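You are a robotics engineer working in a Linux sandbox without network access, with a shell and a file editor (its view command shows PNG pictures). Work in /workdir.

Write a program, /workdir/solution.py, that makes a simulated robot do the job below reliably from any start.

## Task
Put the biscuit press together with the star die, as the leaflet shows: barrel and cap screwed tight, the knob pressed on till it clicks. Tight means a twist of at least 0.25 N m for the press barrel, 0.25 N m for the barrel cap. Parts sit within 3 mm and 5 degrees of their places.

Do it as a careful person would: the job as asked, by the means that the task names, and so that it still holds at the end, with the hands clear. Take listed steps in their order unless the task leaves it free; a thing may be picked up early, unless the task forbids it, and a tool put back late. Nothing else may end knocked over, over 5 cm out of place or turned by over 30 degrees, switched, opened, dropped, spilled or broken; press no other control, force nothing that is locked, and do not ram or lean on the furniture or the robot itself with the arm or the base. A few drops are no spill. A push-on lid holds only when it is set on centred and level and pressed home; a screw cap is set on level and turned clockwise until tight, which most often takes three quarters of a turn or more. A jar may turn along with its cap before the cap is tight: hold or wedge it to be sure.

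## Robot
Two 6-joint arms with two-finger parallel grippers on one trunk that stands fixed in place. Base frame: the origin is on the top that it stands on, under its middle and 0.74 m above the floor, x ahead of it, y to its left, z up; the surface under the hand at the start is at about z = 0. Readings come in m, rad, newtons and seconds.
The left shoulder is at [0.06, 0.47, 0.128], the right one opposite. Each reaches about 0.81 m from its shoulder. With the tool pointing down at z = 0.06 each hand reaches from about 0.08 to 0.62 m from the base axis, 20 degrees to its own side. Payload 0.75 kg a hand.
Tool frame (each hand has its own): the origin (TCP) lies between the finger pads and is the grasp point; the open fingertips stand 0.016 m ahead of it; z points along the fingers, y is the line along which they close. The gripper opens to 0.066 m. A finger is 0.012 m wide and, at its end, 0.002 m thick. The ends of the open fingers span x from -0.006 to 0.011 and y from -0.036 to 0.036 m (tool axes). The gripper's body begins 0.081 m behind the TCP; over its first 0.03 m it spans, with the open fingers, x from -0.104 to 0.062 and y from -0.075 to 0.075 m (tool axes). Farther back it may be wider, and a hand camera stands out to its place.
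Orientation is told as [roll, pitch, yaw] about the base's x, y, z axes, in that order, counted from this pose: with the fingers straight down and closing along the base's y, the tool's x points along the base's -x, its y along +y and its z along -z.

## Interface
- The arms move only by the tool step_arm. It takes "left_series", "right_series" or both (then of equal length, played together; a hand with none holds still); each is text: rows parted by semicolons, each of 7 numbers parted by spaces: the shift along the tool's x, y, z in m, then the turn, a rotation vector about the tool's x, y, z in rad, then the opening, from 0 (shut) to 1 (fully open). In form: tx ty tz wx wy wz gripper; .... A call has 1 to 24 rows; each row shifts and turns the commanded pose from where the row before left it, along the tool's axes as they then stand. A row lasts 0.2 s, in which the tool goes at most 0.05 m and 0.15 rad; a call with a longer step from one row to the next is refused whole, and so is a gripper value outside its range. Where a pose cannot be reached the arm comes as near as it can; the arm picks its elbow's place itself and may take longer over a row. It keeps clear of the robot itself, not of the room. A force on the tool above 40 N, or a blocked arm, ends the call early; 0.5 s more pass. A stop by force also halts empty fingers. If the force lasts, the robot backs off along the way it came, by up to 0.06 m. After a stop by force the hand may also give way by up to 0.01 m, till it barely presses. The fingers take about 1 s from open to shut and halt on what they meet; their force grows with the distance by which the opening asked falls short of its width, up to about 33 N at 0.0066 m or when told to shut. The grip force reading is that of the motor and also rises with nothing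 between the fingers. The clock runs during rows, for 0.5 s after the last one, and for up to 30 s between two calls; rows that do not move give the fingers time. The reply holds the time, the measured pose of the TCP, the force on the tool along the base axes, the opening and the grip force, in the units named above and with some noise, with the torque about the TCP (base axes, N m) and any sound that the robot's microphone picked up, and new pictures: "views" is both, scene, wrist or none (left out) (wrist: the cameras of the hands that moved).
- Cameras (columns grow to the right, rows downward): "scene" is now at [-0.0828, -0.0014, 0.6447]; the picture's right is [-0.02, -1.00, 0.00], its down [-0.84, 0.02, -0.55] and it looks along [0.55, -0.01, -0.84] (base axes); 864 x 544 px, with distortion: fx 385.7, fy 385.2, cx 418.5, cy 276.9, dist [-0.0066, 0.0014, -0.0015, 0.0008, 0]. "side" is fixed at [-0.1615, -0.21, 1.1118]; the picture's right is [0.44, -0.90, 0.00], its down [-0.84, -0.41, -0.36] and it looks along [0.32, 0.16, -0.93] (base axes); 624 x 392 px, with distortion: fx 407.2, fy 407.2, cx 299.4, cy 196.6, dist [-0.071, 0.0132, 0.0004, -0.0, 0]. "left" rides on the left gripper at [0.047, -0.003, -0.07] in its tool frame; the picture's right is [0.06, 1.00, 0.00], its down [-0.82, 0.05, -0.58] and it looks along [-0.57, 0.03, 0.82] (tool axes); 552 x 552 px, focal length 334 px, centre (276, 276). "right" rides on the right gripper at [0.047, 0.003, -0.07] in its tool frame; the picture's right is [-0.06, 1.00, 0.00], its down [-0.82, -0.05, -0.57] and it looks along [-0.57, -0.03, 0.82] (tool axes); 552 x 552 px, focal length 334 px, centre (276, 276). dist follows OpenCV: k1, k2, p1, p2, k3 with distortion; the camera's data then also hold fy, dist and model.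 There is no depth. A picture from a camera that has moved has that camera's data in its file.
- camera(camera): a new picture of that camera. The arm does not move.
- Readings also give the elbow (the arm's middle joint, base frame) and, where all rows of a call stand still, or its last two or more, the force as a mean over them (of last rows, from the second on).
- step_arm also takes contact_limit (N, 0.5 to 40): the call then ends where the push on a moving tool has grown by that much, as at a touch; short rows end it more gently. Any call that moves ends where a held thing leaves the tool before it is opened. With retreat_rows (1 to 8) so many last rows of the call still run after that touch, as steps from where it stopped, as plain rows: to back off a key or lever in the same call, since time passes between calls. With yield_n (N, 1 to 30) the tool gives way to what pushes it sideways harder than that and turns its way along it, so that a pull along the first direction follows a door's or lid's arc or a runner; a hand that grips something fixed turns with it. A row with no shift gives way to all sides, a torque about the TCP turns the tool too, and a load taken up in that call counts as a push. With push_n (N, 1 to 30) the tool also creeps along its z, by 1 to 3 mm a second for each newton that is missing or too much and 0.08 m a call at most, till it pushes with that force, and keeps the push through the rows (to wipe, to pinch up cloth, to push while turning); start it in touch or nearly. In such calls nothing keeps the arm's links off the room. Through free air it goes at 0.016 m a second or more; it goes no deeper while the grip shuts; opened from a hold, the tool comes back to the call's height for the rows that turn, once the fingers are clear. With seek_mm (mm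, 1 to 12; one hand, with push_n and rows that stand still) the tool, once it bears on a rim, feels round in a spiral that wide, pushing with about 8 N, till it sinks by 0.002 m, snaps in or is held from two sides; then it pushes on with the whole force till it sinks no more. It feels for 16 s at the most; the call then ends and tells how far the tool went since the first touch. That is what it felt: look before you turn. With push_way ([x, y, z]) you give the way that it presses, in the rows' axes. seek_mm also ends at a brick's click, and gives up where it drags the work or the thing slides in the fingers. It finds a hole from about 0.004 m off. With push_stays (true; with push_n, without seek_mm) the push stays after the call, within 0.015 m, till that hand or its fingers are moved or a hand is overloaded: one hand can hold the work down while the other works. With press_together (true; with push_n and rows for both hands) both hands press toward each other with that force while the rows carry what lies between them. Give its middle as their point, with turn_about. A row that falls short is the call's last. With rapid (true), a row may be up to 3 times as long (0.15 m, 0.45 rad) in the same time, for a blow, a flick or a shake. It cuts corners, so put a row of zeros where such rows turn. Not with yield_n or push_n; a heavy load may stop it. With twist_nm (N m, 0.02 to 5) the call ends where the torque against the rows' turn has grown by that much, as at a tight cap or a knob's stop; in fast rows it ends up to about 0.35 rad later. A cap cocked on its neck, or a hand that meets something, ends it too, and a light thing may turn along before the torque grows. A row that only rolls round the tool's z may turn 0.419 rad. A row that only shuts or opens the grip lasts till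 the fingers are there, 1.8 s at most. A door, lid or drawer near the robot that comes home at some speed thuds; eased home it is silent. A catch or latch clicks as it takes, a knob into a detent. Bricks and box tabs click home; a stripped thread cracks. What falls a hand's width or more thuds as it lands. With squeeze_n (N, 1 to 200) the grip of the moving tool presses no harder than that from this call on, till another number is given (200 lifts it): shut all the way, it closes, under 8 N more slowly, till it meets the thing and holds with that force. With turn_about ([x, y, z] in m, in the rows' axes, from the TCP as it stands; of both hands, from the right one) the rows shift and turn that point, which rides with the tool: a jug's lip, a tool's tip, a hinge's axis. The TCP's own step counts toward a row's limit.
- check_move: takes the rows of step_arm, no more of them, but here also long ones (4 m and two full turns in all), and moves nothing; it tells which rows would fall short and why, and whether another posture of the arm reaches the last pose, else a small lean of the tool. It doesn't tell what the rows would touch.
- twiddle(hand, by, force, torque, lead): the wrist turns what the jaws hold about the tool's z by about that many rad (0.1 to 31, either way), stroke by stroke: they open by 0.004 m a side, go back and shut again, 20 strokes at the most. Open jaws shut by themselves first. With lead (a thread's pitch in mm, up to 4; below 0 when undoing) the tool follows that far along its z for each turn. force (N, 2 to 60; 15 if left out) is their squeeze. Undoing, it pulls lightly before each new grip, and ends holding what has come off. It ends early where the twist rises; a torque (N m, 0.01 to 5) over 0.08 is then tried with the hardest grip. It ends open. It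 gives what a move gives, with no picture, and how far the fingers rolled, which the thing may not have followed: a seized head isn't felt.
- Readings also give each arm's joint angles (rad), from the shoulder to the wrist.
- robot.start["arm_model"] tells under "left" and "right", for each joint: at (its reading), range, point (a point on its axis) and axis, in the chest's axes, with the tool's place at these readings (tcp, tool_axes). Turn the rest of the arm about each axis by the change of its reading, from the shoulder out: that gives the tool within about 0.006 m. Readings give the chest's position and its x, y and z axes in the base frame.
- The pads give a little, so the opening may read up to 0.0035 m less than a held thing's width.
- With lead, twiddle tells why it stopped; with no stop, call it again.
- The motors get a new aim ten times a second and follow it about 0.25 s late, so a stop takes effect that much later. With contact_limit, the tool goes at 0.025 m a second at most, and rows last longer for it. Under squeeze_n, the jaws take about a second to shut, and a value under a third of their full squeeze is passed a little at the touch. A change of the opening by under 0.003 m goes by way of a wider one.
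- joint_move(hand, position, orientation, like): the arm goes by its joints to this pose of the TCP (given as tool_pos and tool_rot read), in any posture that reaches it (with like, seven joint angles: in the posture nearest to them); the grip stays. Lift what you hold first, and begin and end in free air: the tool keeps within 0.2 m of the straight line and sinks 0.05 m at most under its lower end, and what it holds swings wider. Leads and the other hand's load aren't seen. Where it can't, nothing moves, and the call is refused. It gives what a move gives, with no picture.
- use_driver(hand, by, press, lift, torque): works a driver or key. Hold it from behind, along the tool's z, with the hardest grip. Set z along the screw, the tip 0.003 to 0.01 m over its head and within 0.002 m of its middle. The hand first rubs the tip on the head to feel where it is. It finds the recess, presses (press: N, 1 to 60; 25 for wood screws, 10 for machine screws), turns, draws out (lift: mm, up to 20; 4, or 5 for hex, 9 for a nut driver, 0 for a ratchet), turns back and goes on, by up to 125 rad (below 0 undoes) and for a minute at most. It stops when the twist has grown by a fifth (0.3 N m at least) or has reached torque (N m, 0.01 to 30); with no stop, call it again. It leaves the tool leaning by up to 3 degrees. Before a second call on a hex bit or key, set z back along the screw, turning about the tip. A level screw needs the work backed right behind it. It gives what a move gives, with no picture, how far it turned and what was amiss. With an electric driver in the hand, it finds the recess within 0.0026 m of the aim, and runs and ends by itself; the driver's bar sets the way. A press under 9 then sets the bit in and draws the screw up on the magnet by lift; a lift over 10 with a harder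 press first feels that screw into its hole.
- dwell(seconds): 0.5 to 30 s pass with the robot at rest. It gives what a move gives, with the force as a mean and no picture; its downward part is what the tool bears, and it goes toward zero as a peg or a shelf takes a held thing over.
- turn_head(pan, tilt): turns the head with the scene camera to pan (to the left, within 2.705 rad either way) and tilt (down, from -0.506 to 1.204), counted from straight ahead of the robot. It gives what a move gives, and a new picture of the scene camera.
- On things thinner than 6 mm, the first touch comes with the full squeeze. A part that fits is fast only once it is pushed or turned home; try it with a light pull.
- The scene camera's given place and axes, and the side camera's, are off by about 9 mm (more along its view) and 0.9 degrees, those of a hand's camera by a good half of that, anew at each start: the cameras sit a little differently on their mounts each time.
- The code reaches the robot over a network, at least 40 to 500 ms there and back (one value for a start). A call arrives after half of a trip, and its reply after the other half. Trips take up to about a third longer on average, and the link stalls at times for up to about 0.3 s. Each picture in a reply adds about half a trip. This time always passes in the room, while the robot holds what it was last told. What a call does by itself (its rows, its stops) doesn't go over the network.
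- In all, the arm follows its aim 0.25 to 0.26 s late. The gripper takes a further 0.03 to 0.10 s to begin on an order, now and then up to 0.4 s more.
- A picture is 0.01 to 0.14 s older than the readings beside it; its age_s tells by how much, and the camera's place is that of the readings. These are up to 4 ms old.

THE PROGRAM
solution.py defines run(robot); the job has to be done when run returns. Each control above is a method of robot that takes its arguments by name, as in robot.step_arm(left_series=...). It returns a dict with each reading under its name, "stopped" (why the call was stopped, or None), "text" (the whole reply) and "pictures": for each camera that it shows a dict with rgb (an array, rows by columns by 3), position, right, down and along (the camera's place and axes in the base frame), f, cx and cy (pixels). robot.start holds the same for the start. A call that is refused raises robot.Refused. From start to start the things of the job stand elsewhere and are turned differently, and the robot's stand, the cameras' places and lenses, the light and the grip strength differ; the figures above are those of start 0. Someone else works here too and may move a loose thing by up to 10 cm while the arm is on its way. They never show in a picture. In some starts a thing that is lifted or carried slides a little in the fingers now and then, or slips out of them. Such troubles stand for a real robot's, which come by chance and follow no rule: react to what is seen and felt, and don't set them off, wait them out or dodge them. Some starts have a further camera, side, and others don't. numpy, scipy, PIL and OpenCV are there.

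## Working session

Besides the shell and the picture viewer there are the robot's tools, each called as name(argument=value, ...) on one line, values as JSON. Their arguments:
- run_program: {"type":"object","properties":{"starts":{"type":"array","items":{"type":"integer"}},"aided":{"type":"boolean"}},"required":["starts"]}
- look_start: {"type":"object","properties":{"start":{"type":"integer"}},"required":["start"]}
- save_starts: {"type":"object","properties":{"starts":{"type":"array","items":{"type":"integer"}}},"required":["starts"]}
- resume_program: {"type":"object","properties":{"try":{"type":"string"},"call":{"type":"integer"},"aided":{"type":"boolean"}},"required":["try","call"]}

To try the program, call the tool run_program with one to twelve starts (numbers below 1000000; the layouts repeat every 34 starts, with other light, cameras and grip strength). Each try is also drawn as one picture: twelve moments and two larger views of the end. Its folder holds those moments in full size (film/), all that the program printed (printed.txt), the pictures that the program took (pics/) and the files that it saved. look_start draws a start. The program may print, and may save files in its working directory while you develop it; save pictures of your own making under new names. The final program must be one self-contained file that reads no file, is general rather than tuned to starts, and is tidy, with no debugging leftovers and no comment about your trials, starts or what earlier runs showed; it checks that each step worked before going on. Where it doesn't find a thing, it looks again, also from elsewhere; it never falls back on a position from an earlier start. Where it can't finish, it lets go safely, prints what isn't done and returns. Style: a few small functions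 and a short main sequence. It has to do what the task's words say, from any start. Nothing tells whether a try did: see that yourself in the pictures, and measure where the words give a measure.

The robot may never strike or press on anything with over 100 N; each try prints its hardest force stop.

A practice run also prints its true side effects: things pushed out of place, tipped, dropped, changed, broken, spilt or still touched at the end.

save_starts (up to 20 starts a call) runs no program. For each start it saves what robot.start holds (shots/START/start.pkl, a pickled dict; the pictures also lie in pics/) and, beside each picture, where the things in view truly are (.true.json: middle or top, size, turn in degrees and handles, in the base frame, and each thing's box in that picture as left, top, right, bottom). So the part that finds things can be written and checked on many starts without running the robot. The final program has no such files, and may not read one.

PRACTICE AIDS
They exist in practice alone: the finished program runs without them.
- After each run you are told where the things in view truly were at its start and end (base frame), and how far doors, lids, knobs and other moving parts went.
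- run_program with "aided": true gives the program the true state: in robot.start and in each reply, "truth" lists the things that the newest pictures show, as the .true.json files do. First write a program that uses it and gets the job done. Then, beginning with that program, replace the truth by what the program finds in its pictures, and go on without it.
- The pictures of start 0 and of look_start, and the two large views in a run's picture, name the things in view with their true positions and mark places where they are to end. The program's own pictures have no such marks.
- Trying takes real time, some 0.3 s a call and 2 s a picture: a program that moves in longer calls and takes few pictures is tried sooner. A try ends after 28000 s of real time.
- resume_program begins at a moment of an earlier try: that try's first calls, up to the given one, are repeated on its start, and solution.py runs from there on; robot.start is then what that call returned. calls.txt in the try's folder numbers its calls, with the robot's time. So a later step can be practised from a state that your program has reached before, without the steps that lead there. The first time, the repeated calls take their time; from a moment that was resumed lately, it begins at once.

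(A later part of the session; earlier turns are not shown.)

run_program(starts=[245,246,247,248,249,250,251,252])

```text
start 245: the program ran to its end; ended at 1219 s after 980 calls; force stops 0; side effects: none; picture: runs/068_start245/film.png
truly, at the start (base frame, m): die ring middle [0.184, 0.005, 0.009], turned 2.0 degrees; star die middle [0.078, -0.185, 0.019], turned 90.0 degrees; plunger middle [0.26, 0.365, 0.078], turned -141.0 degrees; finger grip middle [0.188, -0.16, 0.019], turned -90.0 degrees; stop sleeve middle [0.022, -0.167, 0.012], turned 24.0 degrees; press barrel middle [-0.039, 0.268, 0.055], turned 112.0 degrees; barrel cap middle [0.194, 0.268, 0.016], turned -70.0 degrees; plunger knob middle [0.009, 0.117, 0.015], turned -159.0 degrees; press leaflet middle [0.404, 0.029, 0.133], turned -98.0 degrees; flower die middle [0.078, -0.11, 0.019], turned 90.0 degrees; die board middle [0.138, -0.185, 0.008], turned -90.0 degrees; barrel board middle [0.138, 0.22, 0.004], turned -90.0 degrees; ribbon die middle [0.078, -0.26, 0.019], turned 90.0 degrees
truly, at the end (base frame, m): die ring middle [0.17, 0.001, 0.009], turned 116.0 degrees; star die middle [0.17, 0.001, 0.006], turned 172.0 degrees; plunger middle [0.17, 0.0, 0.086], turned -143.0 degrees; finger grip middle [0.171, 0.001, 0.107], turned -101.0 degrees; stop sleeve middle [0.17, 0.0, 0.138], turned 36.0 degrees; press barrel middle [0.17, 0.001, 0.064], turned -79.0 degrees; barrel cap middle [0.17, 0.001, 0.118], turned -105.0 degrees; plunger knob middle [0.17, 0.0, 0.167], turned -84.0 degrees; ribbon die middle [0.078, -0.26, 0.019], turned 90.0 degrees; yellow t-shirt middle [0.1, -0.693, 0.011]; barrel board middle [0.138, 0.22, 0.004], turned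 -90.0 degrees; die board middle [0.138, -0.185, 0.008], turned -90.0 degrees
The barrel is turned to a twist of 0.35 N m.
The cap is turned to a twist of 0.44 N m.
The knob clicked.
The press is put together.

start 246: the program ran to its end; ended at 1346 s after 1179 calls; force stops 0; side effects: none; picture: runs/068_start246/film.png
truly, at the start (base frame, m): die ring middle [0.325, -0.126, 0.009], turned -103.0 degrees; star die middle [0.228, -0.335, 0.019], turned 90.0 degrees; plunger middle [0.36, -0.051, 0.078], turned -87.0 degrees; finger grip middle [0.338, -0.31, 0.019], turned -90.0 degrees; stop sleeve middle [0.318, -0.189, 0.012], turned -102.0 degrees; press barrel middle [0.464, 0.179, 0.055], turned 58.0 degrees; barrel cap middle [0.168, 0.213, 0.008], turned 49.0 degrees; plunger knob middle [0.153, -0.125, 0.015], turned 156.0 degrees; barrel board middle [0.288, 0.07, 0.004], turned -90.0 degrees; flower die middle [0.228, -0.26, 0.019], turned 90.0 degrees; press leaflet middle [0.512, -0.145, 0.133], turned -92.0 degrees; die board middle [0.288, -0.335, 0.008], turned -90.0 degrees; ribbon die middle [0.228, -0.41, 0.019], turned 90.0 degrees
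truly, at the end (base frame, m): die ring middle [0.142, -0.003, 0.009], turned 102.0 degrees; star die middle [0.142, -0.004, 0.006], turned 125.0 degrees; plunger middle [0.142, -0.003, 0.086], turned -46.0 degrees; finger grip middle [0.142, -0.004, 0.107], turned -91.0 degrees; stop sleeve middle [0.142, -0.003, 0.138], turned 151.0 degrees; press barrel middle [0.142, -0.003, 0.064], turned 121.0 degrees; barrel cap middle [0.142, -0.003, 0.118], turned 18.0 degrees; plunger knob middle [0.142, -0.003, 0.167], turned 140.0 degrees; ribbon die middle [0.228, -0.41, 0.019], turned 90.0 degrees; die board middle [0.288, -0.335, 0.008], turned -90.0 degrees; flower die middle [0.228, -0.26, 0.019], turned 90.0 degrees; press leaflet middle [0.512, -0.145, 0.133], turned -92.0 degrees
The barrel is turned to a twist of 0.40 N m.
The cap is turned to a twist of 0.43 N m.
Mishap: the knob is not where it was expected.
Mishap: the knob is not where it was expected.
The knob clicked.
The press is put together.

start 247: the program ran to its end; ended at 1328 s after 1013 calls; force stops 0; side effects: none; picture: runs/068_start247/film.png
truly, at the start (base frame, m): die ring middle [0.354, -0.02, 0.009], turned 74.0 degrees; star die middle [0.278, -0.185, 0.019], turned 90.0 degrees; plunger middle [0.094, 0.251, 0.078], turned 42.0 degrees; finger grip middle [0.388, -0.16, 0.019], turned -90.0 degrees; stop sleeve middle [0.486, -0.348, 0.012], turned 165.0 degrees; press barrel middle [0.385, 0.081, 0.055], turned -171.0 degrees; barrel cap middle [0.335, 0.191, 0.016], turned -16.0 degrees; plunger knob middle [0.231, 0.364, 0.015], turned -154.0 degrees; flower die middle [0.278, -0.11, 0.019], turned 90.0 degrees; barrel board middle [0.338, 0.22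, 0.004], turned -90.0 degrees; die board middle [0.338, -0.185, 0.008], turned -90.0 degrees; ribbon die middle [0.278, -0.26, 0.019], turned 90.0 degrees; press leaflet middle [0.567, 0.073, 0.133], turned -88.0 degrees
truly, at the end (base frame, m): die ring middle [0.157, 0.007, 0.009], turned -123.0 degrees; star die middle [0.156, 0.007, 0.006], turned 114.0 degrees; plunger middle [0.156, 0.007, 0.086], turned 88.0 degrees; finger grip middle [0.157, 0.007, 0.107], turned -91.0 degrees; stop sleeve middle [0.156, 0.007, 0.138], turned -91.0 degrees; press barrel middle [0.157, 0.007, 0.064], turned -105.0 degrees; barrel cap middle [0.157, 0.007, 0.118], turned -78.0 degrees; plunger knob middle [0.156, 0.007, 0.167], turned -94.0 degrees; ribbon die middle [0.278, -0.26, 0.019], turned 90.0 degrees; yellow t-shirt middle [0.3, -0.693, 0.011]; barrel board middle [0.338, 0.22, 0.004], turned -90.0 degrees; die board middle [0.338, -0.185, 0.008], turned -90.0 degrees; red t-shirt middle [0.09, -0.693, 0.011]
The barrel is turned to a twist of 0.42 N m.
The cap is turned to a twist of 0.45 N m.
The knob clicked.
The press is put together.

start 248: the program ran to its end; ended at 1562 s after 1013 calls; force stops 0; side effects: none; picture: runs/068_start248/film.png
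truly, at the start (base frame, m): die ring middle [0.193, -0.058, 0.009], turned -22.0 degrees; star die middle [0.278, -0.235, 0.019], turned 90.0 degrees; plunger middle [0.507, 0.288, 0.078], turned 46.0 degrees; finger grip middle [0.388, -0.21, 0.019], turned -90.0 degrees; stop sleeve middle [0.407, 0.006, 0.012], turned -134.0 degrees; press barrel middle [0.179, 0.08, 0.055], turned 118.0 degrees; barrel cap middle [0.289, 0.31, 0.008], turned -145.0 degrees; plunger knob middle [0.304, 0.086, 0.023], turned 160.0 degrees; flower die middle [0.278, -0.16, 0.019], turned 90.0 degrees; barrel board middle [0.331, 0.142, 0.004], turned -97.0 degrees; die board middle [0.338, -0.235, 0.008], turned -90.0 degrees; press leaflet middle [0.593, 0.022, 0.133], turned -90.0 degrees; ribbon die middle [0.278, -0.31, 0.019], turned 90.0 degrees
truly, at the end (base frame, m): die ring middle [0.166, 0.004, 0.009], turned -27.0 degrees; star die middle [0.166, 0.005, 0.006], turned -156.0 degrees; plunger middle [0.166, 0.004, 0.086], turned -28.0 degrees; finger grip middle [0.166, 0.003, 0.107], turned -90.0 degrees; stop sleeve middle [0.166, 0.004, 0.138], turned -178.0 degrees; press barrel middle [0.166, 0.004, 0.064], turned -118.0 degrees; barrel cap middle [0.166, 0.004, 0.118], turned -27.0 degrees; plunger knob middle [0.166, 0.004, 0.167], turned 175.0 degrees; ribbon die middle [0.278, -0.31, 0.019], turned 90.0 degrees; die board middle [0.338, -0.235, 0.008], turned -90.0 degrees; yellow t-shirt middle [0.3, -0.743, 0.011]; flower die middle [0.278, -0.16, 0.019], turned 90.0 degrees; barrel board middle [0.331, 0.142, 0.004], turned -97.0 degrees; red t-shirt middle [0.09, -0.743, 0.011]
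The barrel is turned to a twist of 0.42 N m.
The cap is turned to a twist of 0.36 N m.
The knob clicked.
The press is put together.

start 249: the program ran to its end; ended at 1343 s after 1085 calls; force stops 0; side effects: none; picture: runs/068_start249/film.png
truly, at the start (base frame, m): die ring middle [0.45, -0.269, 0.009], turned 163.0 degrees; star die middle [0.228, -0.235, 0.019], turned 90.0 degrees; plunger middle [0.359, 0.182, 0.086], turned 35.0 degrees; finger grip middle [0.338, -0.21, 0.019], turned -90.0 degrees; stop sleeve middle [0.039, -0.225, 0.012], turned -59.0 degrees; press barrel middle [0.216, -0.036, 0.055], turned 180.0 degrees; barrel cap middle [0.16, 0.18, 0.012], turned 45.0 degrees; plunger knob middle [0.152, -0.001, 0.015], turned -9.0 degrees; press leaflet middle [0.539, 0.065, 0.133], turned -100.0 degrees; barrel board middle [0.284, 0.161, 0.004], turned -92.0 degrees; flower die middle [0.228, -0.16, 0.019], turned 90.0 degrees; die board middle [0.288, -0.235, 0.008], turned -90.0 degrees; ribbon die middle [0.228, -0.31, 0.019], turned 90.0 degrees
truly, at the end (base frame, m): die ring middle [0.159, 0.005, 0.009], turned -126.0 degrees; star die middle [0.158, 0.005, 0.006], turned -49.0 degrees; plunger middle [0.159, 0.005, 0.086], turned 9.0 degrees; finger grip middle [0.159, 0.004, 0.107], turned -91.0 degrees; stop sleeve middle [0.16, 0.004, 0.138], turned -164.0 degrees; press barrel middle [0.159, 0.005, 0.064], turned 124.0 degrees; barrel cap middle [0.159, 0.005, 0.118], turned 75.0 degrees; plunger knob middle [0.159, 0.005, 0.167], turned -54.0 degrees; ribbon die middle [0.228, -0.31, 0.019], turned 90.0 degrees; die board middle [0.288, -0.235, 0.008], turned -90.0 degrees; yellow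 t-shirt middle [0.25, -0.743, 0.011]; flower die middle [0.228, -0.16, 0.019], turned 90.0 degrees; barrel board middle [0.284, 0.161, 0.004], turned -92.0 degrees
The barrel is turned to a twist of 0.40 N m.
The cap is turned to a twist of 0.34 N m.
The knob clicked.
The press is put together.

start 250: the program ran to its end; ended at 1536 s after 1060 calls; force stops 0; side effects: none; picture: runs/068_start250/film.png
truly, at the start (base frame, m): die ring middle [0.373, -0.101, 0.009], turned 160.0 degrees; star die middle [0.278, -0.285, 0.019], turned 90.0 degrees; plunger middle [0.194, 0.021, 0.078], turned 92.0 degrees; finger grip middle [0.388, -0.26, 0.019], turned -90.0 degrees; stop sleeve middle [0.467, -0.392, 0.012], turned 93.0 degrees; press barrel middle [0.278, 0.124, 0.063], turned 9.0 degrees; barrel cap middle [0.227, 0.261, 0.008], turned 36.0 degrees; plunger knob middle [0.171, -0.181, 0.015], turned -70.0 degrees; barrel board middle [0.338, 0.12, 0.004], turned -90.0 degrees; press leaflet middle [0.575, -0.048, 0.133], turned -84.0 degrees; flower die middle [0.278, -0.21, 0.019], turned 90.0 degrees; die board middle [0.338, -0.285, 0.008], turned -90.0 degrees; ribbon die middle [0.278, -0.36, 0.019], turned 90.0 degrees
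truly, at the end (base frame, m): die ring middle [0.163, -0.004, 0.009], turned -163.0 degrees; plunger middle [0.163, -0.004, 0.086], turned -12.0 degrees; finger grip middle [0.164, -0.004, 0.107], turned -93.0 degrees; stop sleeve middle [0.163, -0.004, 0.138], turned 88.0 degrees; press barrel middle [0.163, -0.004, 0.064], turned -34.0 degrees; barrel cap middle [0.163, -0.004, 0.118], turned 31.0 degrees; plunger knob middle [0.163, -0.004, 0.167], turned -145.0 degrees; ribbon die middle [0.278, -0.36, 0.019], turned 90.0 degrees; die board middle [0.338, -0.285, 0.008], turned -90.0 degrees; flower die middle [0.278, -0.21, 0.019], turned 90.0 degrees; yellow t-shirt middle [0.3, -0.793, 0.011]
The barrel is turned to a twist of 0.34 N m.
The cap is turned to a twist of 0.37 N m.
The knob clicked.
The press is put together.

start 251: the program ran to its end; ended at 1416 s after 1169 calls; force stops 0; side effects: none; picture: runs/068_start251/film.png
truly, at the start (base frame, m): die ring middle [0.299, -0.071, 0.009], turned -85.0 degrees; star die middle [0.178, -0.285, 0.019], turned 90.0 degrees; plunger middle [0.103, -0.13, 0.078], turned -176.0 degrees; finger grip middle [0.288, -0.26, 0.019], turned -90.0 degrees; stop sleeve middle [0.224, -0.418, 0.009], turned 0.0 degrees; press barrel middle [0.047, 0.142, 0.055], turned 60.0 degrees; barrel cap middle [0.245, 0.281, 0.008], turned 89.0 degrees; plunger knob middle [0.13, 0.017, 0.015], turned 152.0 degrees; press leaflet middle [0.489, -0.075, 0.133], turned -81.0 degrees; barrel board middle [0.238, 0.12, 0.004], turned -90.0 degrees; die board middle [0.238, -0.285, 0.008], turned -90.0 degrees; flower die middle [0.178, -0.21, 0.019], turned 90.0 degrees; ribbon die middle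 [0.178, -0.36, 0.019], turned 90.0 degrees
truly, at the end (base frame, m): die ring middle [0.222, -0.019, 0.009], turned 53.0 degrees; star die middle [0.222, -0.02, 0.006], turned -177.0 degrees; plunger middle [0.222, -0.019, 0.086], turned 130.0 degrees; finger grip middle [0.223, -0.02, 0.107], turned -94.0 degrees; stop sleeve middle [0.221, -0.02, 0.138], turned -155.0 degrees; press barrel middle [0.222, -0.019, 0.064], turned -137.0 degrees; barrel cap middle [0.222, -0.019, 0.118], turned 115.0 degrees; plunger knob middle [0.13, 0.017, 0.015], turned 152.0 degrees; ribbon die middle [0.178, -0.36, 0.019], turned 90.0 degrees; die board middle [0.238, -0.285, 0.008], turned -90.0 degrees; flower die middle [0.178, -0.21, 0.019], turned 90.0 degrees; yellow t-shirt middle [0.2, -0.793, 0.011]
The barrel is turned to a twist of 0.35 N m.
The cap is turned to a twist of 0.34 N m.
Mishap: there is no room to handle the knob.
Mishap: there is no room to handle the knob.
Mishap: there is no room to handle the knob.
Mishap: there is no room to handle the knob.
Mishap: there is no room to handle the knob.
Mishap: there is no room to handle the knob.
Mishap: there is no room to handle the knob.
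Mishap: there is no room to handle the knob.
Stopped: there is no room to handle the knob. Not done: press the knob on.

start 252: the program ran to its end; ended at 1363 s after 1157 calls; force stops 0; side effects: none; picture: runs/068_start252/film.png
truly, at the start (base frame, m): die ring middle [0.239, 0.034, 0.009], turned -119.0 degrees; star die middle [0.178, -0.185, 0.019], turned 90.0 degrees; plunger middle [0.074, 0.252, 0.078], turned 113.0 degrees; finger grip middle [0.288, -0.16, 0.019], turned -90.0 degrees; stop sleeve middle [0.362, -0.272, 0.009], turned -86.0 degrees; press barrel middle [0.298, 0.357, 0.025], turned -177.0 degrees; barrel cap middle [0.143, 0.037, 0.008], turned 107.0 degrees; plunger knob middle [0.094, 0.145, 0.015], turned -146.0 degrees; die board middle [0.238, -0.185, 0.008], turned -90.0 degrees; flower die middle [0.178, -0.11, 0.019], turned 90.0 degrees; press leaflet middle [0.48, 0.031, 0.133], turned -89.0 degrees; ribbon die middle [0.178, -0.26, 0.019], turned 90.0 degrees; barrel board middle [0.238, 0.211, 0.004], turned -86.0 degrees
truly, at the end (base frame, m): die ring middle [0.248, -0.003, 0.009], turned -55.0 degrees; star die middle [0.247, -0.003, 0.006], turned -115.0 degrees; plunger middle [0.248, -0.002, 0.086], turned -164.0 degrees; finger grip middle [0.248, -0.004, 0.107], turned -97.0 degrees; stop sleeve middle [0.248, -0.003, 0.138], turned 38.0 degrees; press barrel middle [0.248, -0.003, 0.064], turned 147.0 degrees; barrel cap middle [0.248, -0.003, 0.118], turned -7.0 degrees; plunger knob middle [0.248, -0.002, 0.167], turned -56.0 degrees; ribbon die middle [0.178, -0.26, 0.019], turned 90.0 degrees; yellow t-shirt middle [0.2, -0.693, 0.011]; barrel board middle [0.238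, 0.211, 0.004], turned -86.0 degrees; die board middle [0.238, -0.185, 0.008], turned -90.0 degrees
The barrel is turned to a twist of 0.46 N m.
The cap is turned to a twist of 0.36 N m.
Mishap: the fingers did not close on the sleeve.
The knob clicked.
The press is put together.
```

```bash
cd /workdir; sed -n 1,520p solution.py
```

```text
"""Puts the biscuit press together with the star die, in the leaflet's order.

The arms first calibrate themselves on the two boards. Every part is then found by matching its
outline in the pictures, and all moves are checked against a model of what stands on the table.
Lengths are in metres, except in the tables of shapes; poses are 4 x 4 matrices in the base frame.
"""
import contextlib
import functools
import itertools

import cv2
import numpy as np
from scipy.spatial import ConvexHull
from scipy.spatial.transform import Rotation

MM = 0.001
DEG = np.pi / 180
X, Y, Z = np.eye(3)


class Trouble(Exception):
    """A step did not work; the text says what was seen or felt, and part names the part that it concerns."""

    def __init__(self, text, part=None):
        super().__init__(text)
        self.part = part


class Refusal(Trouble):
    """The robot did not accept a move."""


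class NoRoom(Trouble):
    """No way was found to handle a part."""

    def __init__(self, part):
        super().__init__(f"there is no room to handle the {part}", part)


# ---------------------------------------------------------------- poses and kinematics

def turn(vector):
    return cv2.Rodrigues(np.asarray(vector, float))[0]


def turn_vector(rotation):
    return Rotation.from_matrix(rotation).as_rotvec()


def pose(rotation=np.eye(3), position=(0, 0, 0)):
    result = np.eye(4)
    result[:3, :3], result[:3, 3] = rotation, position
    return result


def shift(vector):
    return pose(position=vector)


def nudge(six):
    """The pose given by a shift and a rotation vector."""
    return pose(turn(six[3:]), six[:3])


def inverse(frame):
    return pose(frame[:3, :3].T, -frame[:3, :3].T @ frame[:3, 3])


def apply(frame, points):
    return np.asarray(points) @ frame[:3, :3].T + frame[:3, 3]


def norm(vectors):
    return np.linalg.norm(vectors, axis=-1)


def unit(vectors):
    return vectors / (norm(vectors)[..., None] + 1e-12)


def heading(angle):
    return np.stack([np.cos(angle), np.sin(angle), 0 * angle], -1)


def corners(*ranges):
    return np.array(list(itertools.product(*ranges)), float)


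def level(x, y, yaw, z=0.0):
    return pose(turn(Z * yaw), (x, y, z))


def between(start, end, share):
    """The pose that lies this share of the straight way from start to end."""
    return pose(turn(turn_vector(end[:3, :3] @ start[:3, :3].T) * share) @ start[:3, :3],
                start[:3, 3] + (end[:3, 3] - start[:3, 3]) * share)


def difference(start, end):
    return np.r_[end[:3, 3] - start[:3, 3], turn_vector(end[:3, :3] @ start[:3, :3].T)]


def lean(frame):
    """The angle between a part's axis and the vertical."""
    return np.arccos(np.clip(frame[2, 2], -1, 1))


DOWN = np.diag([-1.0, 1.0, -1.0])
SHOULDER = {"left": np.array([0.06, 0.47, 0.1283]), "right": np.array([0.06, -0.47, 0.1283])}
JOINT_SIGNS = {"left": np.array([-1, 1, 1, -1, 1, -1]), "right": np.ones(6)}
JOINT_AXES = np.array([Z, Y, Y, Z, Y, Z])
JOINT_STEPS = np.array([[0, 0, 0], [0, 0, 0], [0.05955, 0, 0.3], [0, 0, 0.2], [0, 0, 0.1], [0, 0, 0.2]])
JOINT_LOW = np.array([-2.0, -1.5, 0.45, -2.9, -1.7, -2.93])
JOINT_HIGH = np.array([2.0, 1.17, 2.95, 2.9, 2.12, 2.93])
STRAIGHT_WRIST = 0.25


def nearer_shoulder(frame):
    return SHOULDER["left" if frame[1, 3] > 0 else "right"]


def tool_rotation(azimuth, tilt=0.0):
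    """Fingers down, closing across the azimuth, and tilted to point toward it."""
    return turn(Z * azimuth) @ turn(-Y * tilt) @ DOWN


def link_frames(hand, joints):
    """The frames after each joint; the last one is the tool's."""
    frames = [shift(SHOULDER[hand])]
    for axis, step, angle in zip(JOINT_AXES, JOINT_STEPS, joints):
        frames.append(frames[-1] @ pose(turn(axis * angle), step))
    return frames[1:]


def tool_pose(hand, joints):
    return link_frames(hand, joints)[-1]


def joints_for(hand, tool, near=np.zeros(6)):
    """The elbow-up joint angles for a tool pose, with the wrist's rolls nearest to given ones."""
    wrist = tool[:3, 3] - tool[:3, 2] * JOINT_STEPS[5, 2] - SHOULDER[hand]
    upper, fore = norm(JOINT_STEPS[2]), JOINT_STEPS[3:5, 2].sum()
    crank = np.arctan2(*JOINT_STEPS[2, ::2])
    bend = np.arccos(np.clip((wrist @ wrist - upper ** 2 - fore ** 2) / (2 * upper * fore), -1, 1))
    waist = np.arctan2(wrist[1], wrist[0])
    pitch = np.arctan2(norm(wrist[:2]), wrist[2]) - np.arctan2(fore * np.sin(bend), upper + fore * np.cos(bend))
    rest = (turn(Z * waist) @ turn(Y * (pitch + bend))).T @ tool[:3, :3]
    roll = np.arctan2(rest[1, 2], rest[0, 2])
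    roll -= np.pi * np.round((roll - near[3]) / np.pi)
    rest = turn(-Z * roll) @ rest
    spin = np.arctan2(rest[1, 0], rest[1, 1])
    spin -= 2 * np.pi * np.round((spin - near[5]) / (2 * np.pi))
    return np.array([waist, pitch - crank, bend + crank, roll, np.arctan2(rest[0, 2], rest[2, 2]), spin])


def usable(joints):
    """Whether the joints are in their ranges and the wrist is bent enough for its two rolls to be told apart."""
    return bool(np.all(joints > JOINT_LOW) and np.all(joints < JOINT_HIGH) and abs(joints[4]) > STRAIGHT_WRIST)


def slopes(function, x, step=1e-5):
    """A function's value at x and its derivatives there."""
    value = function(x)
    return value, np.stack([(function(x + step * way) - value) / step for way in np.eye(len(x))], -1)


# ---------------------------------------------------------------- shapes

class Shape:
    """A turned part, given by a closed (radius, height) profile in mm and the straight edges of any flat wings.

    tilts are the angles of its axis, in degrees, at which it may come to lie.
    """

    def __init__(self, colour, profile, tilts=(), lines=()):
        self.colour, self.tilts = colour, tilts
        self.corners = np.array(profile, float).reshape(-1, 2) * MM
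        self.sides = np.roll(self.corners, -1, 0) - self.corners
        self.before = np.roll(self.sides, 1, 0)
        self.lines = np.array(lines, float).reshape(-1, 2, 3) * MM
        self.hull = np.vstack([r * heading(np.arange(16) * np.pi / 8) + z * Z for r, z in self.corners]
                              + [*self.lines, *self.lines * [1, 1, 0]])
        self.middle = Z * self.hull[:, 2].max() / 2

    def resting(self, rotation):
        """The pose in which the part, turned this way, rests on the origin."""
        return pose(rotation, -rotation @ self.middle * [1, 1, 0] - Z * (self.hull @ rotation[2]).min())

    def hides(self, points, eye):
        """Which points (in the part's frame) the part itself hides from the eye."""
        ray = unit(eye - points)[:, None]
        start = points[:, None] + ray * 0.3 * MM
        (r, z), (dr, dz) = self.corners.T, self.sides.T
        a = dz * r + dr * (start[..., 2] - z)
        b = dr * ray[..., 2]
        qa = dz ** 2 * (ray[..., :2] ** 2).sum(-1) - b ** 2 + 1e-18
        qb = dz ** 2 * (ray * start)[..., :2].sum(-1) - a * b
        qc = dz ** 2 * (start[..., :2] ** 2).sum(-1) - a ** 2
        gap = qb ** 2 - qa * qc + np.where(dz == 0, 1e-9 * qb ** 2, -(qa * 0.4 * MM) ** 2)
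        hidden = np.zeros(len(points), bool)
        for sign in (1, -1):
            reach = (-qb + sign * np.sqrt(np.maximum(gap, 0))) / qa
            hit = start + ray * reach[..., None]
            along = ((norm(hit[..., :2]) - r) * dr + (hit[..., 2] - z) * dz) / (dr ** 2 + dz ** 2)
            hidden |= ((gap >= 0) & (reach > 0) & (along > 0) & (along < 1)).any(1)
        if len(self.lines) and len(self.corners):
            wing = self.lines.max((0, 1))
            reach = (wing[2] - start[:, 0, 2]) / ray[:, 0, 2]
            hit = abs(start[:, 0] + ray[:, 0] * reach[:, None])[:, :2]
            hidden |= (reach > 0) & (hit < wing[:2] - 0.3 * MM).all(1) & (norm(hit) > r.max())
        return hidden

    def edges(self, eye, spacing):
        """Points on the edges that show from the eye, and the edges' directions, in the part's frame."""
        points, ways = [], []
        away, azimuth = norm(eye[:2]), np.arctan2(eye[1], eye[0])

        def straight(a, b):
            count = int(norm(b - a) / spacing + 0.5)
            points.append(a + np.outer((np.arange(count) + 0.5) / max(count, 1), b - a))
            ways.append(np.tile(unit(b - a), (count, 1)))

        for (r, z), side, before in zip(self.corners, self.sides, self.before):
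            if r > 0 and before[0] * side[1] > before[1] * side[0]:
                angle = np.linspace(0, 2 * np.pi, max(10, int(2 * np.pi * r / spacing)), endpoint=False)
                facing = [s[1] * (away * np.cos(angle) - r) - s[0] * (eye[2] - z) > 0 for s in (side, before)]
                sharp = unit(side) @ unit(before) < 0.65
                angle = azimuth + angle[(facing[0] != facing[1]) | (sharp & facing[0])]
                points.append(r * heading(angle) + z * Z)
                ways.append(heading(angle + np.pi / 2))
            touch = r + side[0] * (eye[2] - z) / side[1] if side[1] > 0 else np.inf
            for sign in (1, -1) if abs(touch) < away else ():
                out = heading(azimuth + sign * np.arccos(touch / away))
                straight(r * out + z * Z, (r + side[0]) * out + (z + side[1]) * Z)
        for a, b in self.lines:
            straight(a, b)
        points, ways = np.vstack(points), np.vstack(ways)
        seen = ~self.hides(points, eye)
        return points[seen], ways[seen]

    def skin(self, spacing):
        """Points spread over the part's surface."""
        rings = list(self.lines)
        for corner, side in zip(self.corners, self.sides):
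            count = int(norm(side) / spacing) + 1
            for r, z in corner + np.outer((np.arange(count) + 0.5) / count, side):
                rings.append(r * heading(np.arange(0, 2 * np.pi - 1e-6, spacing / (r + 1e-6))) + z * Z)
        return np.vstack(rings)


def tube(inner, outer, height):
    return [(inner, 0), (outer, 0), (outer, height), (inner, height)]


def chain(*points):
    return list(zip(points, points[1:]))


WINGS = [line for s in (1, -1) for line in chain((10, 29 * s, 6), (10, 54 * s, 6), (-10, 54 * s, 6), (-10, 29 * s, 6))]
SHAPES = {
    "ring": Shape("red", [(18.75, 0), (28.1, 0), (28.1, 18), (24.5, 18), (24.5, 4), (18.75, 4)], (12,)),
    "die": Shape("yellow", tube(0, 23.7, 4.5), (15,)),
    "barrel": Shape("plain", [(21.9, 0), (23.3, 0), (23.9, 0.8), (23.9, 92), (27.3, 92.3), (27.4, 95), (23.9, 95),
                              (23.9, 109.2), (23.2, 110), (21.9, 110)], (88,)),
    "plunger": Shape("plain", [(0, 0), (20.4, 0), (20.4, 12.5), (4.45, 12.5), (4.45, 153), (2.9, 155), (0, 155)],
                     (95,)),
    "grip": Shape("red", tube(24.5, 30, 6), (0,), WINGS),
    "cap": Shape("black", [(24.5, 0), (27.7, 0), (27.7, 16), (5.25, 16), (5.25, 12.2), (24.5, 12.2)], (12,)),
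    "sleeve": Shape("plain", tube(5.1, 10.05, 24), (90,)),
    "knob": Shape("red", [(4.5, 0), (10.7, 0), (11.55, 1.1), (11.55, 14), (15, 15.8), (16.7, 18.1), (16.7, 25.3),
                          (15.4, 27.8), (13, 29), (0, 29), (0, 12), (4.5, 12)], (90, 74, 180)),
    "flower die": Shape("green", tube(0, 23.7, 4.5)),
    "ribbon die": Shape("blue", tube(0, 23.7, 4.5)),
}
LEAFLET = Shape("plain", [], lines=chain((0, 210, 5), (150, 210, 265), (150, -210, 265), (0, -210, 5), (0, 210, 5)))

# ---------------------------------------------------------------- pictures

class View:
    """An undistorted picture, brightened if dark, the pose of its camera and the pixels that something covers."""

    def __init__(self, picture):
        rgb = np.ascontiguousarray(picture["rgb"])
        self.focal = np.array([picture["f"], picture.get("fy", picture["f"])])
        self.centre = np.array([picture["cx"], picture["cy"]]) - 0.5
        if "dist" in picture:
            matrix = np.diag([*self.focal, 1.0])
            matrix[:2, 2] = self.centre
            rgb = cv2.undistort(rgb, matrix, np.array(picture["dist"], float))
        gain = max(1.0, 160 / (float(np.percentile(rgb[..., 1], 90)) + 1))
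        self.rgb = cv2.GaussianBlur(rgb.astype(np.float32), (0, 0), 0.7) * gain
        axes = np.stack([picture["right"], picture["down"], picture["along"]], 1)
        self.camera = pose(Rotation.from_matrix(axes).as_matrix(), picture["position"])
        self.covered = np.ones(rgb.shape[:2], np.uint8)
        self.covered[3:-3, 3:-3] = 0
        self.screens = []

    def project(self, points, camera=None):
        local = apply(inverse(self.camera if camera is None else camera), points)
        return local[..., :2] / np.maximum(local[..., 2:], 0.005) * self.focal + self.centre

    def cover(self, points, margin=3):
        outline = cv2.convexHull(np.clip(self.project(points), -5000, 5000).astype(np.int32))
        cv2.fillConvexPoly(self.covered, outline, 1)
        cv2.polylines(self.covered, [outline], True, 1, 2 * margin)

    def shows(self, pixels):
        return sample(self.covered, pixels, 1) == 0

    def across(self, points, ways):
        """The pixels of points on edges, and the edges' normals in the picture."""
        pixels = self.project(points)
        along = unit(self.project(points + ways * 1e-4) - pixels)
        return pixels, along[:, ::-1] * [1, -1]

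    def outline(self, shape, place, step):
        """A part's edge points, about step pixels apart: in its own frame, as pixels, and their normals."""
        eye = apply(inverse(place), self.camera[:3, 3])
        points, ways = shape.edges(eye, step * norm(eye - shape.middle) / self.focal[0])
        for other, at in self.screens:
            if other is not shape:
                seen = ~other.hides(apply(inverse(at) @ place, points), apply(inverse(at), self.camera[:3, 3]))
                points, ways = points[seen], ways[seen]
        return (points, *self.across(apply(place, points), ways @ place[:3, :3].T))

    def edge_maps(self):
        """For eight directions of the normal, how near each pixel is to a clear edge (0 to 255)."""
        dx, dy = (cv2.Sobel(self.rgb, -1, *order) / 8 for order in ((1, 0), (0, 1)))
        normals = heading(np.arange(8) * np.pi / 8).astype(np.float32)
        slope = np.array([norm(dx * nx + dy * ny) for nx, ny, _ in normals])
        maps = np.clip(slope / 4 - 0.25, 0, 1) * np.clip((slope / (slope.max(0) + 1e-3) - 0.85) * 10, 0, 1)
        for k, normal in enumerate(normals[:, 1::-1].round().astype(int)):
            maps[k] *= slope[k] >= np.maximum(np.roll(slope[k], normal, (0, 1)), np.roll(slope[k], -normal, (0, 1)))
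            maps[k] = cv2.GaussianBlur(cv2.dilate(maps[k], np.ones((3, 3))), (0, 0), 0.8)
        return (maps * 255).astype(np.uint8)

    def support(self, pixels, normals):
        """Over the last axis: how much edge lies under these pixels, and how many of them show."""
        column, row = np.moveaxis(np.clip(pixels + 0.5, 0, np.array(self.covered.shape[::-1]) - 1).astype(int), -1, 0)
        way = np.round(np.arctan2(normals[:, 1], normals[:, 0]) * 8 / np.pi).astype(int) % 8
        seen = 1 - self.covered[row, column]
        return np.array([(self.edge_maps[way, row, column] * seen).sum(-1) / 255, seen.sum(-1)])

    def nearest_edges(self, pixels, normals, spread):
        """For each pixel, the distance along its normal to the likeliest edge, and that edge's strength."""
        reach = int(3 * spread) + 2
        offsets = np.arange(-reach - 1, reach + 1.1, 0.5)
        profile = sample(self.rgb, pixels[:, None] + normals[:, None] * offsets[:, None], 0)
        slope = norm(profile[:, 2:] - profile[:, :-2])
        before, middle, after = slope[:, :-2], slope[:, 1:-1], slope[:, 2:]
        offsets = offsets[2:-2] + 0.25 * (before - after) / np.minimum(before - 2 * middle + after, -1e-6)
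        merit = np.log(np.minimum(middle, 60) + 1e-3) - (offsets / spread) ** 2 / 2
        merit[(middle < before) | (middle < after)] = -np.inf
        best = np.arange(len(pixels)), merit.argmax(1)
        found = np.isfinite(merit[best])
        return np.where(found, offsets[best], 0), middle[best] * found


def sample(image, pixels, outside):
    count = pixels.size // 2
    grid = np.resize(pixels.astype(np.float32).ravel(), (count // 512 + 1, 512, 2))
    values = cv2.remap(image, grid, None, cv2.INTER_LINEAR, borderValue=[outside] * 3)
    return values.reshape(-1, *image.shape[2:])[:count].reshape(pixels.shape[:-1] + image.shape[2:])


def scan(shape, views, place, shifts):
    """How well the part's outline lies on edges after each of these shifts."""
    found, seen, count = np.zeros((3, len(shifts)))
    for view in views:
        points, _, normals = view.outline(shape, place, 4)
        support = np.hstack([view.support(view.project(apply(place, points) + some[:, None]), normals)
                             for some in np.array_split(shifts, len(shifts) // 200 + 1)])
        found, seen, count = found + support[0], seen + support[1], count + len(points)
    return (found + 0.3 * (count - seen)) / np.maximum(count, 1)


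def fit(shape, views, guess, doubt, pivot, x=np.zeros(6), coarse=()):
    """Moves a part onto the edges nearby; doubt tells how far it may shift and turn in the pivot's frame.

    Returns its pose and the share of its outline that lies on edges.
    """
    doubt = np.asarray(doubt) + 1e-9

    def moved(x):
        return pivot @ nudge(x) @ inverse(pivot) @ guess

    for spread in (*coarse, 3, 2, 1.5, 1, 1, 0.7, 0.7):
        matrix, pull, hits, count = np.diag(doubt ** -2), -x / doubt ** 2, 0.0, 5.0
        for view in views:
            points, pixels, normals = view.outline(shape, moved(x), 4)
            seen = view.shows(pixels)
            points, pixels, normals = points[seen], pixels[seen], normals[seen]
            miss, strength = view.nearest_edges(pixels, normals, spread)
            slope = slopes(lambda x: (view.project(apply(moved(x), points)) * normals).sum(1), x)[1]
            weight = strength / (strength + 8) / (1 + (miss / spread) ** 2) ** 2 / spread ** 2 / 4
            matrix += slope.T @ (slope * weight[:, None])
            pull += slope.T @ (miss * weight)
            hits += (abs(miss) < 1.2) @ np.clip(strength / 8, 0, 1) + 0.05 * (~seen).sum()
            count += seen.sum() + 0.15 * (~seen).sum()
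        x = x + np.linalg.solve(matrix, pull)
    return moved(x), hits / count


def best_match(results):
    return max(results, key=lambda result: result[1])


def sweep(shape, views, guess, doubt, pivot):
    """Like fit, but it first searches as far as three times the doubt, and round the axis for wings."""
    steps = [np.linspace(-3 * size, 3 * size, 1 + 2 * min(int(size / (0.3 * MM)), 20)) for size in doubt[:3]]
    shifts = corners(*steps)
    scores, results = scan(shape, views, guess, shifts @ pivot[:3, :3].T), []
    for _ in range(3):
        best = shifts[scores.argmax()]
        results.append(fit(shape, views, guess, doubt, pivot, np.r_[best, 0, 0, 0]))
        scores[norm(shifts - best) < 2 * MM] = 0
    place, share = best_match(results)
    if len(shape.lines):
        turned = [place @ level(0, 0, yaw) for yaw in np.arange(-20, 20.1, 0.5) * DEG]
        place = max(turned, key=lambda place: scan(shape, views, place, np.zeros((1, 3)))[0])
        return fit(shape, views, place, doubt, pivot)
    return place, share


def rock(shape, views, guess, doubt, pivot):
    """Like sweep, but it also searches over tilts of the part's axis."""
    doubt, tries = np.r_[doubt[:3], [max(doubt[3:5])] * 3], []
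    shifts, tilts = corners(*[np.arange(-5, 6) * 1.4 * MM] * 3), corners(*[np.arange(-6, 7) * 3 * DEG] * 2, [0])
    shifts = shifts[norm(shifts) < 7.1 * MM]
    for tilt in tilts[norm(tilts) < 3.6 * doubt[3]] @ (inverse(pivot) @ guess)[:3, :3].T:
        place = pivot @ pose(turn(tilt)) @ inverse(pivot) @ guess
        scores = scan(shape, views, place, shifts)
        tries.append((shift(shifts[scores.argmax()]) @ place, scores.max()))
    tries.sort(key=lambda item: -item[1])
    place = best_match(fit(shape, views, place, doubt, pivot, coarse=(5, 4)) for place, _ in tries[:6])[0]
    return sweep(shape, views, place, doubt / 3, pivot)


def locate(shape, views, guess, doubt, pivot):
    """Like sweep, but where the match is not good it searches farther and takes a clearly better one."""
    near = sweep(shape, views, guess, doubt, pivot)
    if near[1] > 0.78:
        return near
    far = best_match([sweep(shape, views, guess, 3 * doubt, pivot), rock(shape, views, near[0], 3 * doubt, pivot)])
    return far if far[1] > max(near[1] + 0.12, 0.6) else near


# ---------------------------------------------------------------- the arms

MOUNT = {"left": nudge([0.0473, -0.00285, -0.07005, -0.4899, -0.4614, 1.4589]),
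         "right": nudge([0.0473, 0.00285, -0.07005, -0.4691, -0.4976, 1.5737])}
FULL_OPENING = 0.066
SLACK = np.array([0, 0.06, 0.03, 0, -0.06, 0])
HAND_BLOCKS = [corners((-30, 30), (-75, 75), (-105, -75)) * MM, corners((37, 62), (-14, 14), (-92, -65)) * MM,
               corners((-110, -30), (-25, 25), (-150, -100)) * MM]


def fingers(width):
    """The corners of the two fingers and of their feet in the tool's frame."""
    tip, root = corners((-2, 9), (0, 2), [16.5]), corners((-28, 28), (5, 29), [-55])
    blocks = np.stack([root, tip], 1).reshape(8, 3), corners((-28, 28), (5, 29), (-68, -47))
    return [(block * MM + Y * width / 2) * [1, side, 1] for block in blocks for side in (1, -1)]


def filled(block):
    """Points spread through a block that is given by its eight corners."""
    block = block.reshape(2, 2, 2, 3)
    shares = [np.linspace(0, 1, int(norm(np.diff(block, axis=k)).max() / (15 * MM)) + 2) for k in range(3)]
    return np.einsum("ai,bj,ck,ijkx->abcx", *[np.c_[1 - share, share] for share in shares], block).reshape(-1, 3)


@functools.lru_cache(None)
def hand_balls(width):
    """Points that stand for the hand, in the tool's frame, and how much room each of them needs."""
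    groups = [(filled(finger), 3.5 * MM) for finger in fingers(width)]
    groups += [(filled(block), 10 * MM) for block in HAND_BLOCKS] + [(np.outer(np.arange(12, 22), -Z / 100), 45 * MM)]
    return np.vstack([points for points, _ in groups]), np.concatenate([[room] * len(p) for p, room in groups])


def row_for(step):
    return np.r_[step[:3, 3], turn_vector(step[:3, :3])]


class Arm:
    """One arm. It takes and gives true poses: errors holds those of its joints, base and camera mount."""

    def __init__(self, robot, hand, readings):
        self.robot, self.hand, self.readings = robot, hand, readings
        self.errors, self.opening, self.heard = np.zeros(18), FULL_OPENING, ""
        self.load = {}  # the carried parts' poses in the tool's frame, the gripped one first
        self.home = joints_for(hand, pose(DOWN, SHOULDER[hand] + [0.22, 0, 0.17]))

    def reading(self, name):
        return np.array(self.readings[f"{self.hand}_{name}"])

    def call(self, control, may_stop=False, **arguments):
        """Works one of the robot's controls; returns why it stopped early, where it may."""
        try:
            reply = getattr(self.robot, control)(**arguments)
        except self.robot.Refused as refusal:
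            raise Refusal(f"the {self.hand} arm refused a move: {refusal}") from None
        self.readings.update(reply)
        self.heard += str(reply.get("heard", ""))
        if reply["stopped"] and not may_stop:
            raise Trouble(reply["stopped"])
        return reply["stopped"]

    def base(self, errors):
        return shift(SHOULDER[self.hand]) @ nudge(errors[6:12]) @ shift(-SHOULDER[self.hand])

    def true_pose(self, joints, errors=None):
        errors = self.errors if errors is None else errors
        return self.base(errors) @ tool_pose(self.hand, joints + errors[:6])

    def camera(self, joints, errors=None):
        errors = self.errors if errors is None else errors
        return self.true_pose(joints, errors) @ MOUNT[self.hand] @ nudge(errors[12:])

    def solve(self, tool, near=np.zeros(6)):
```

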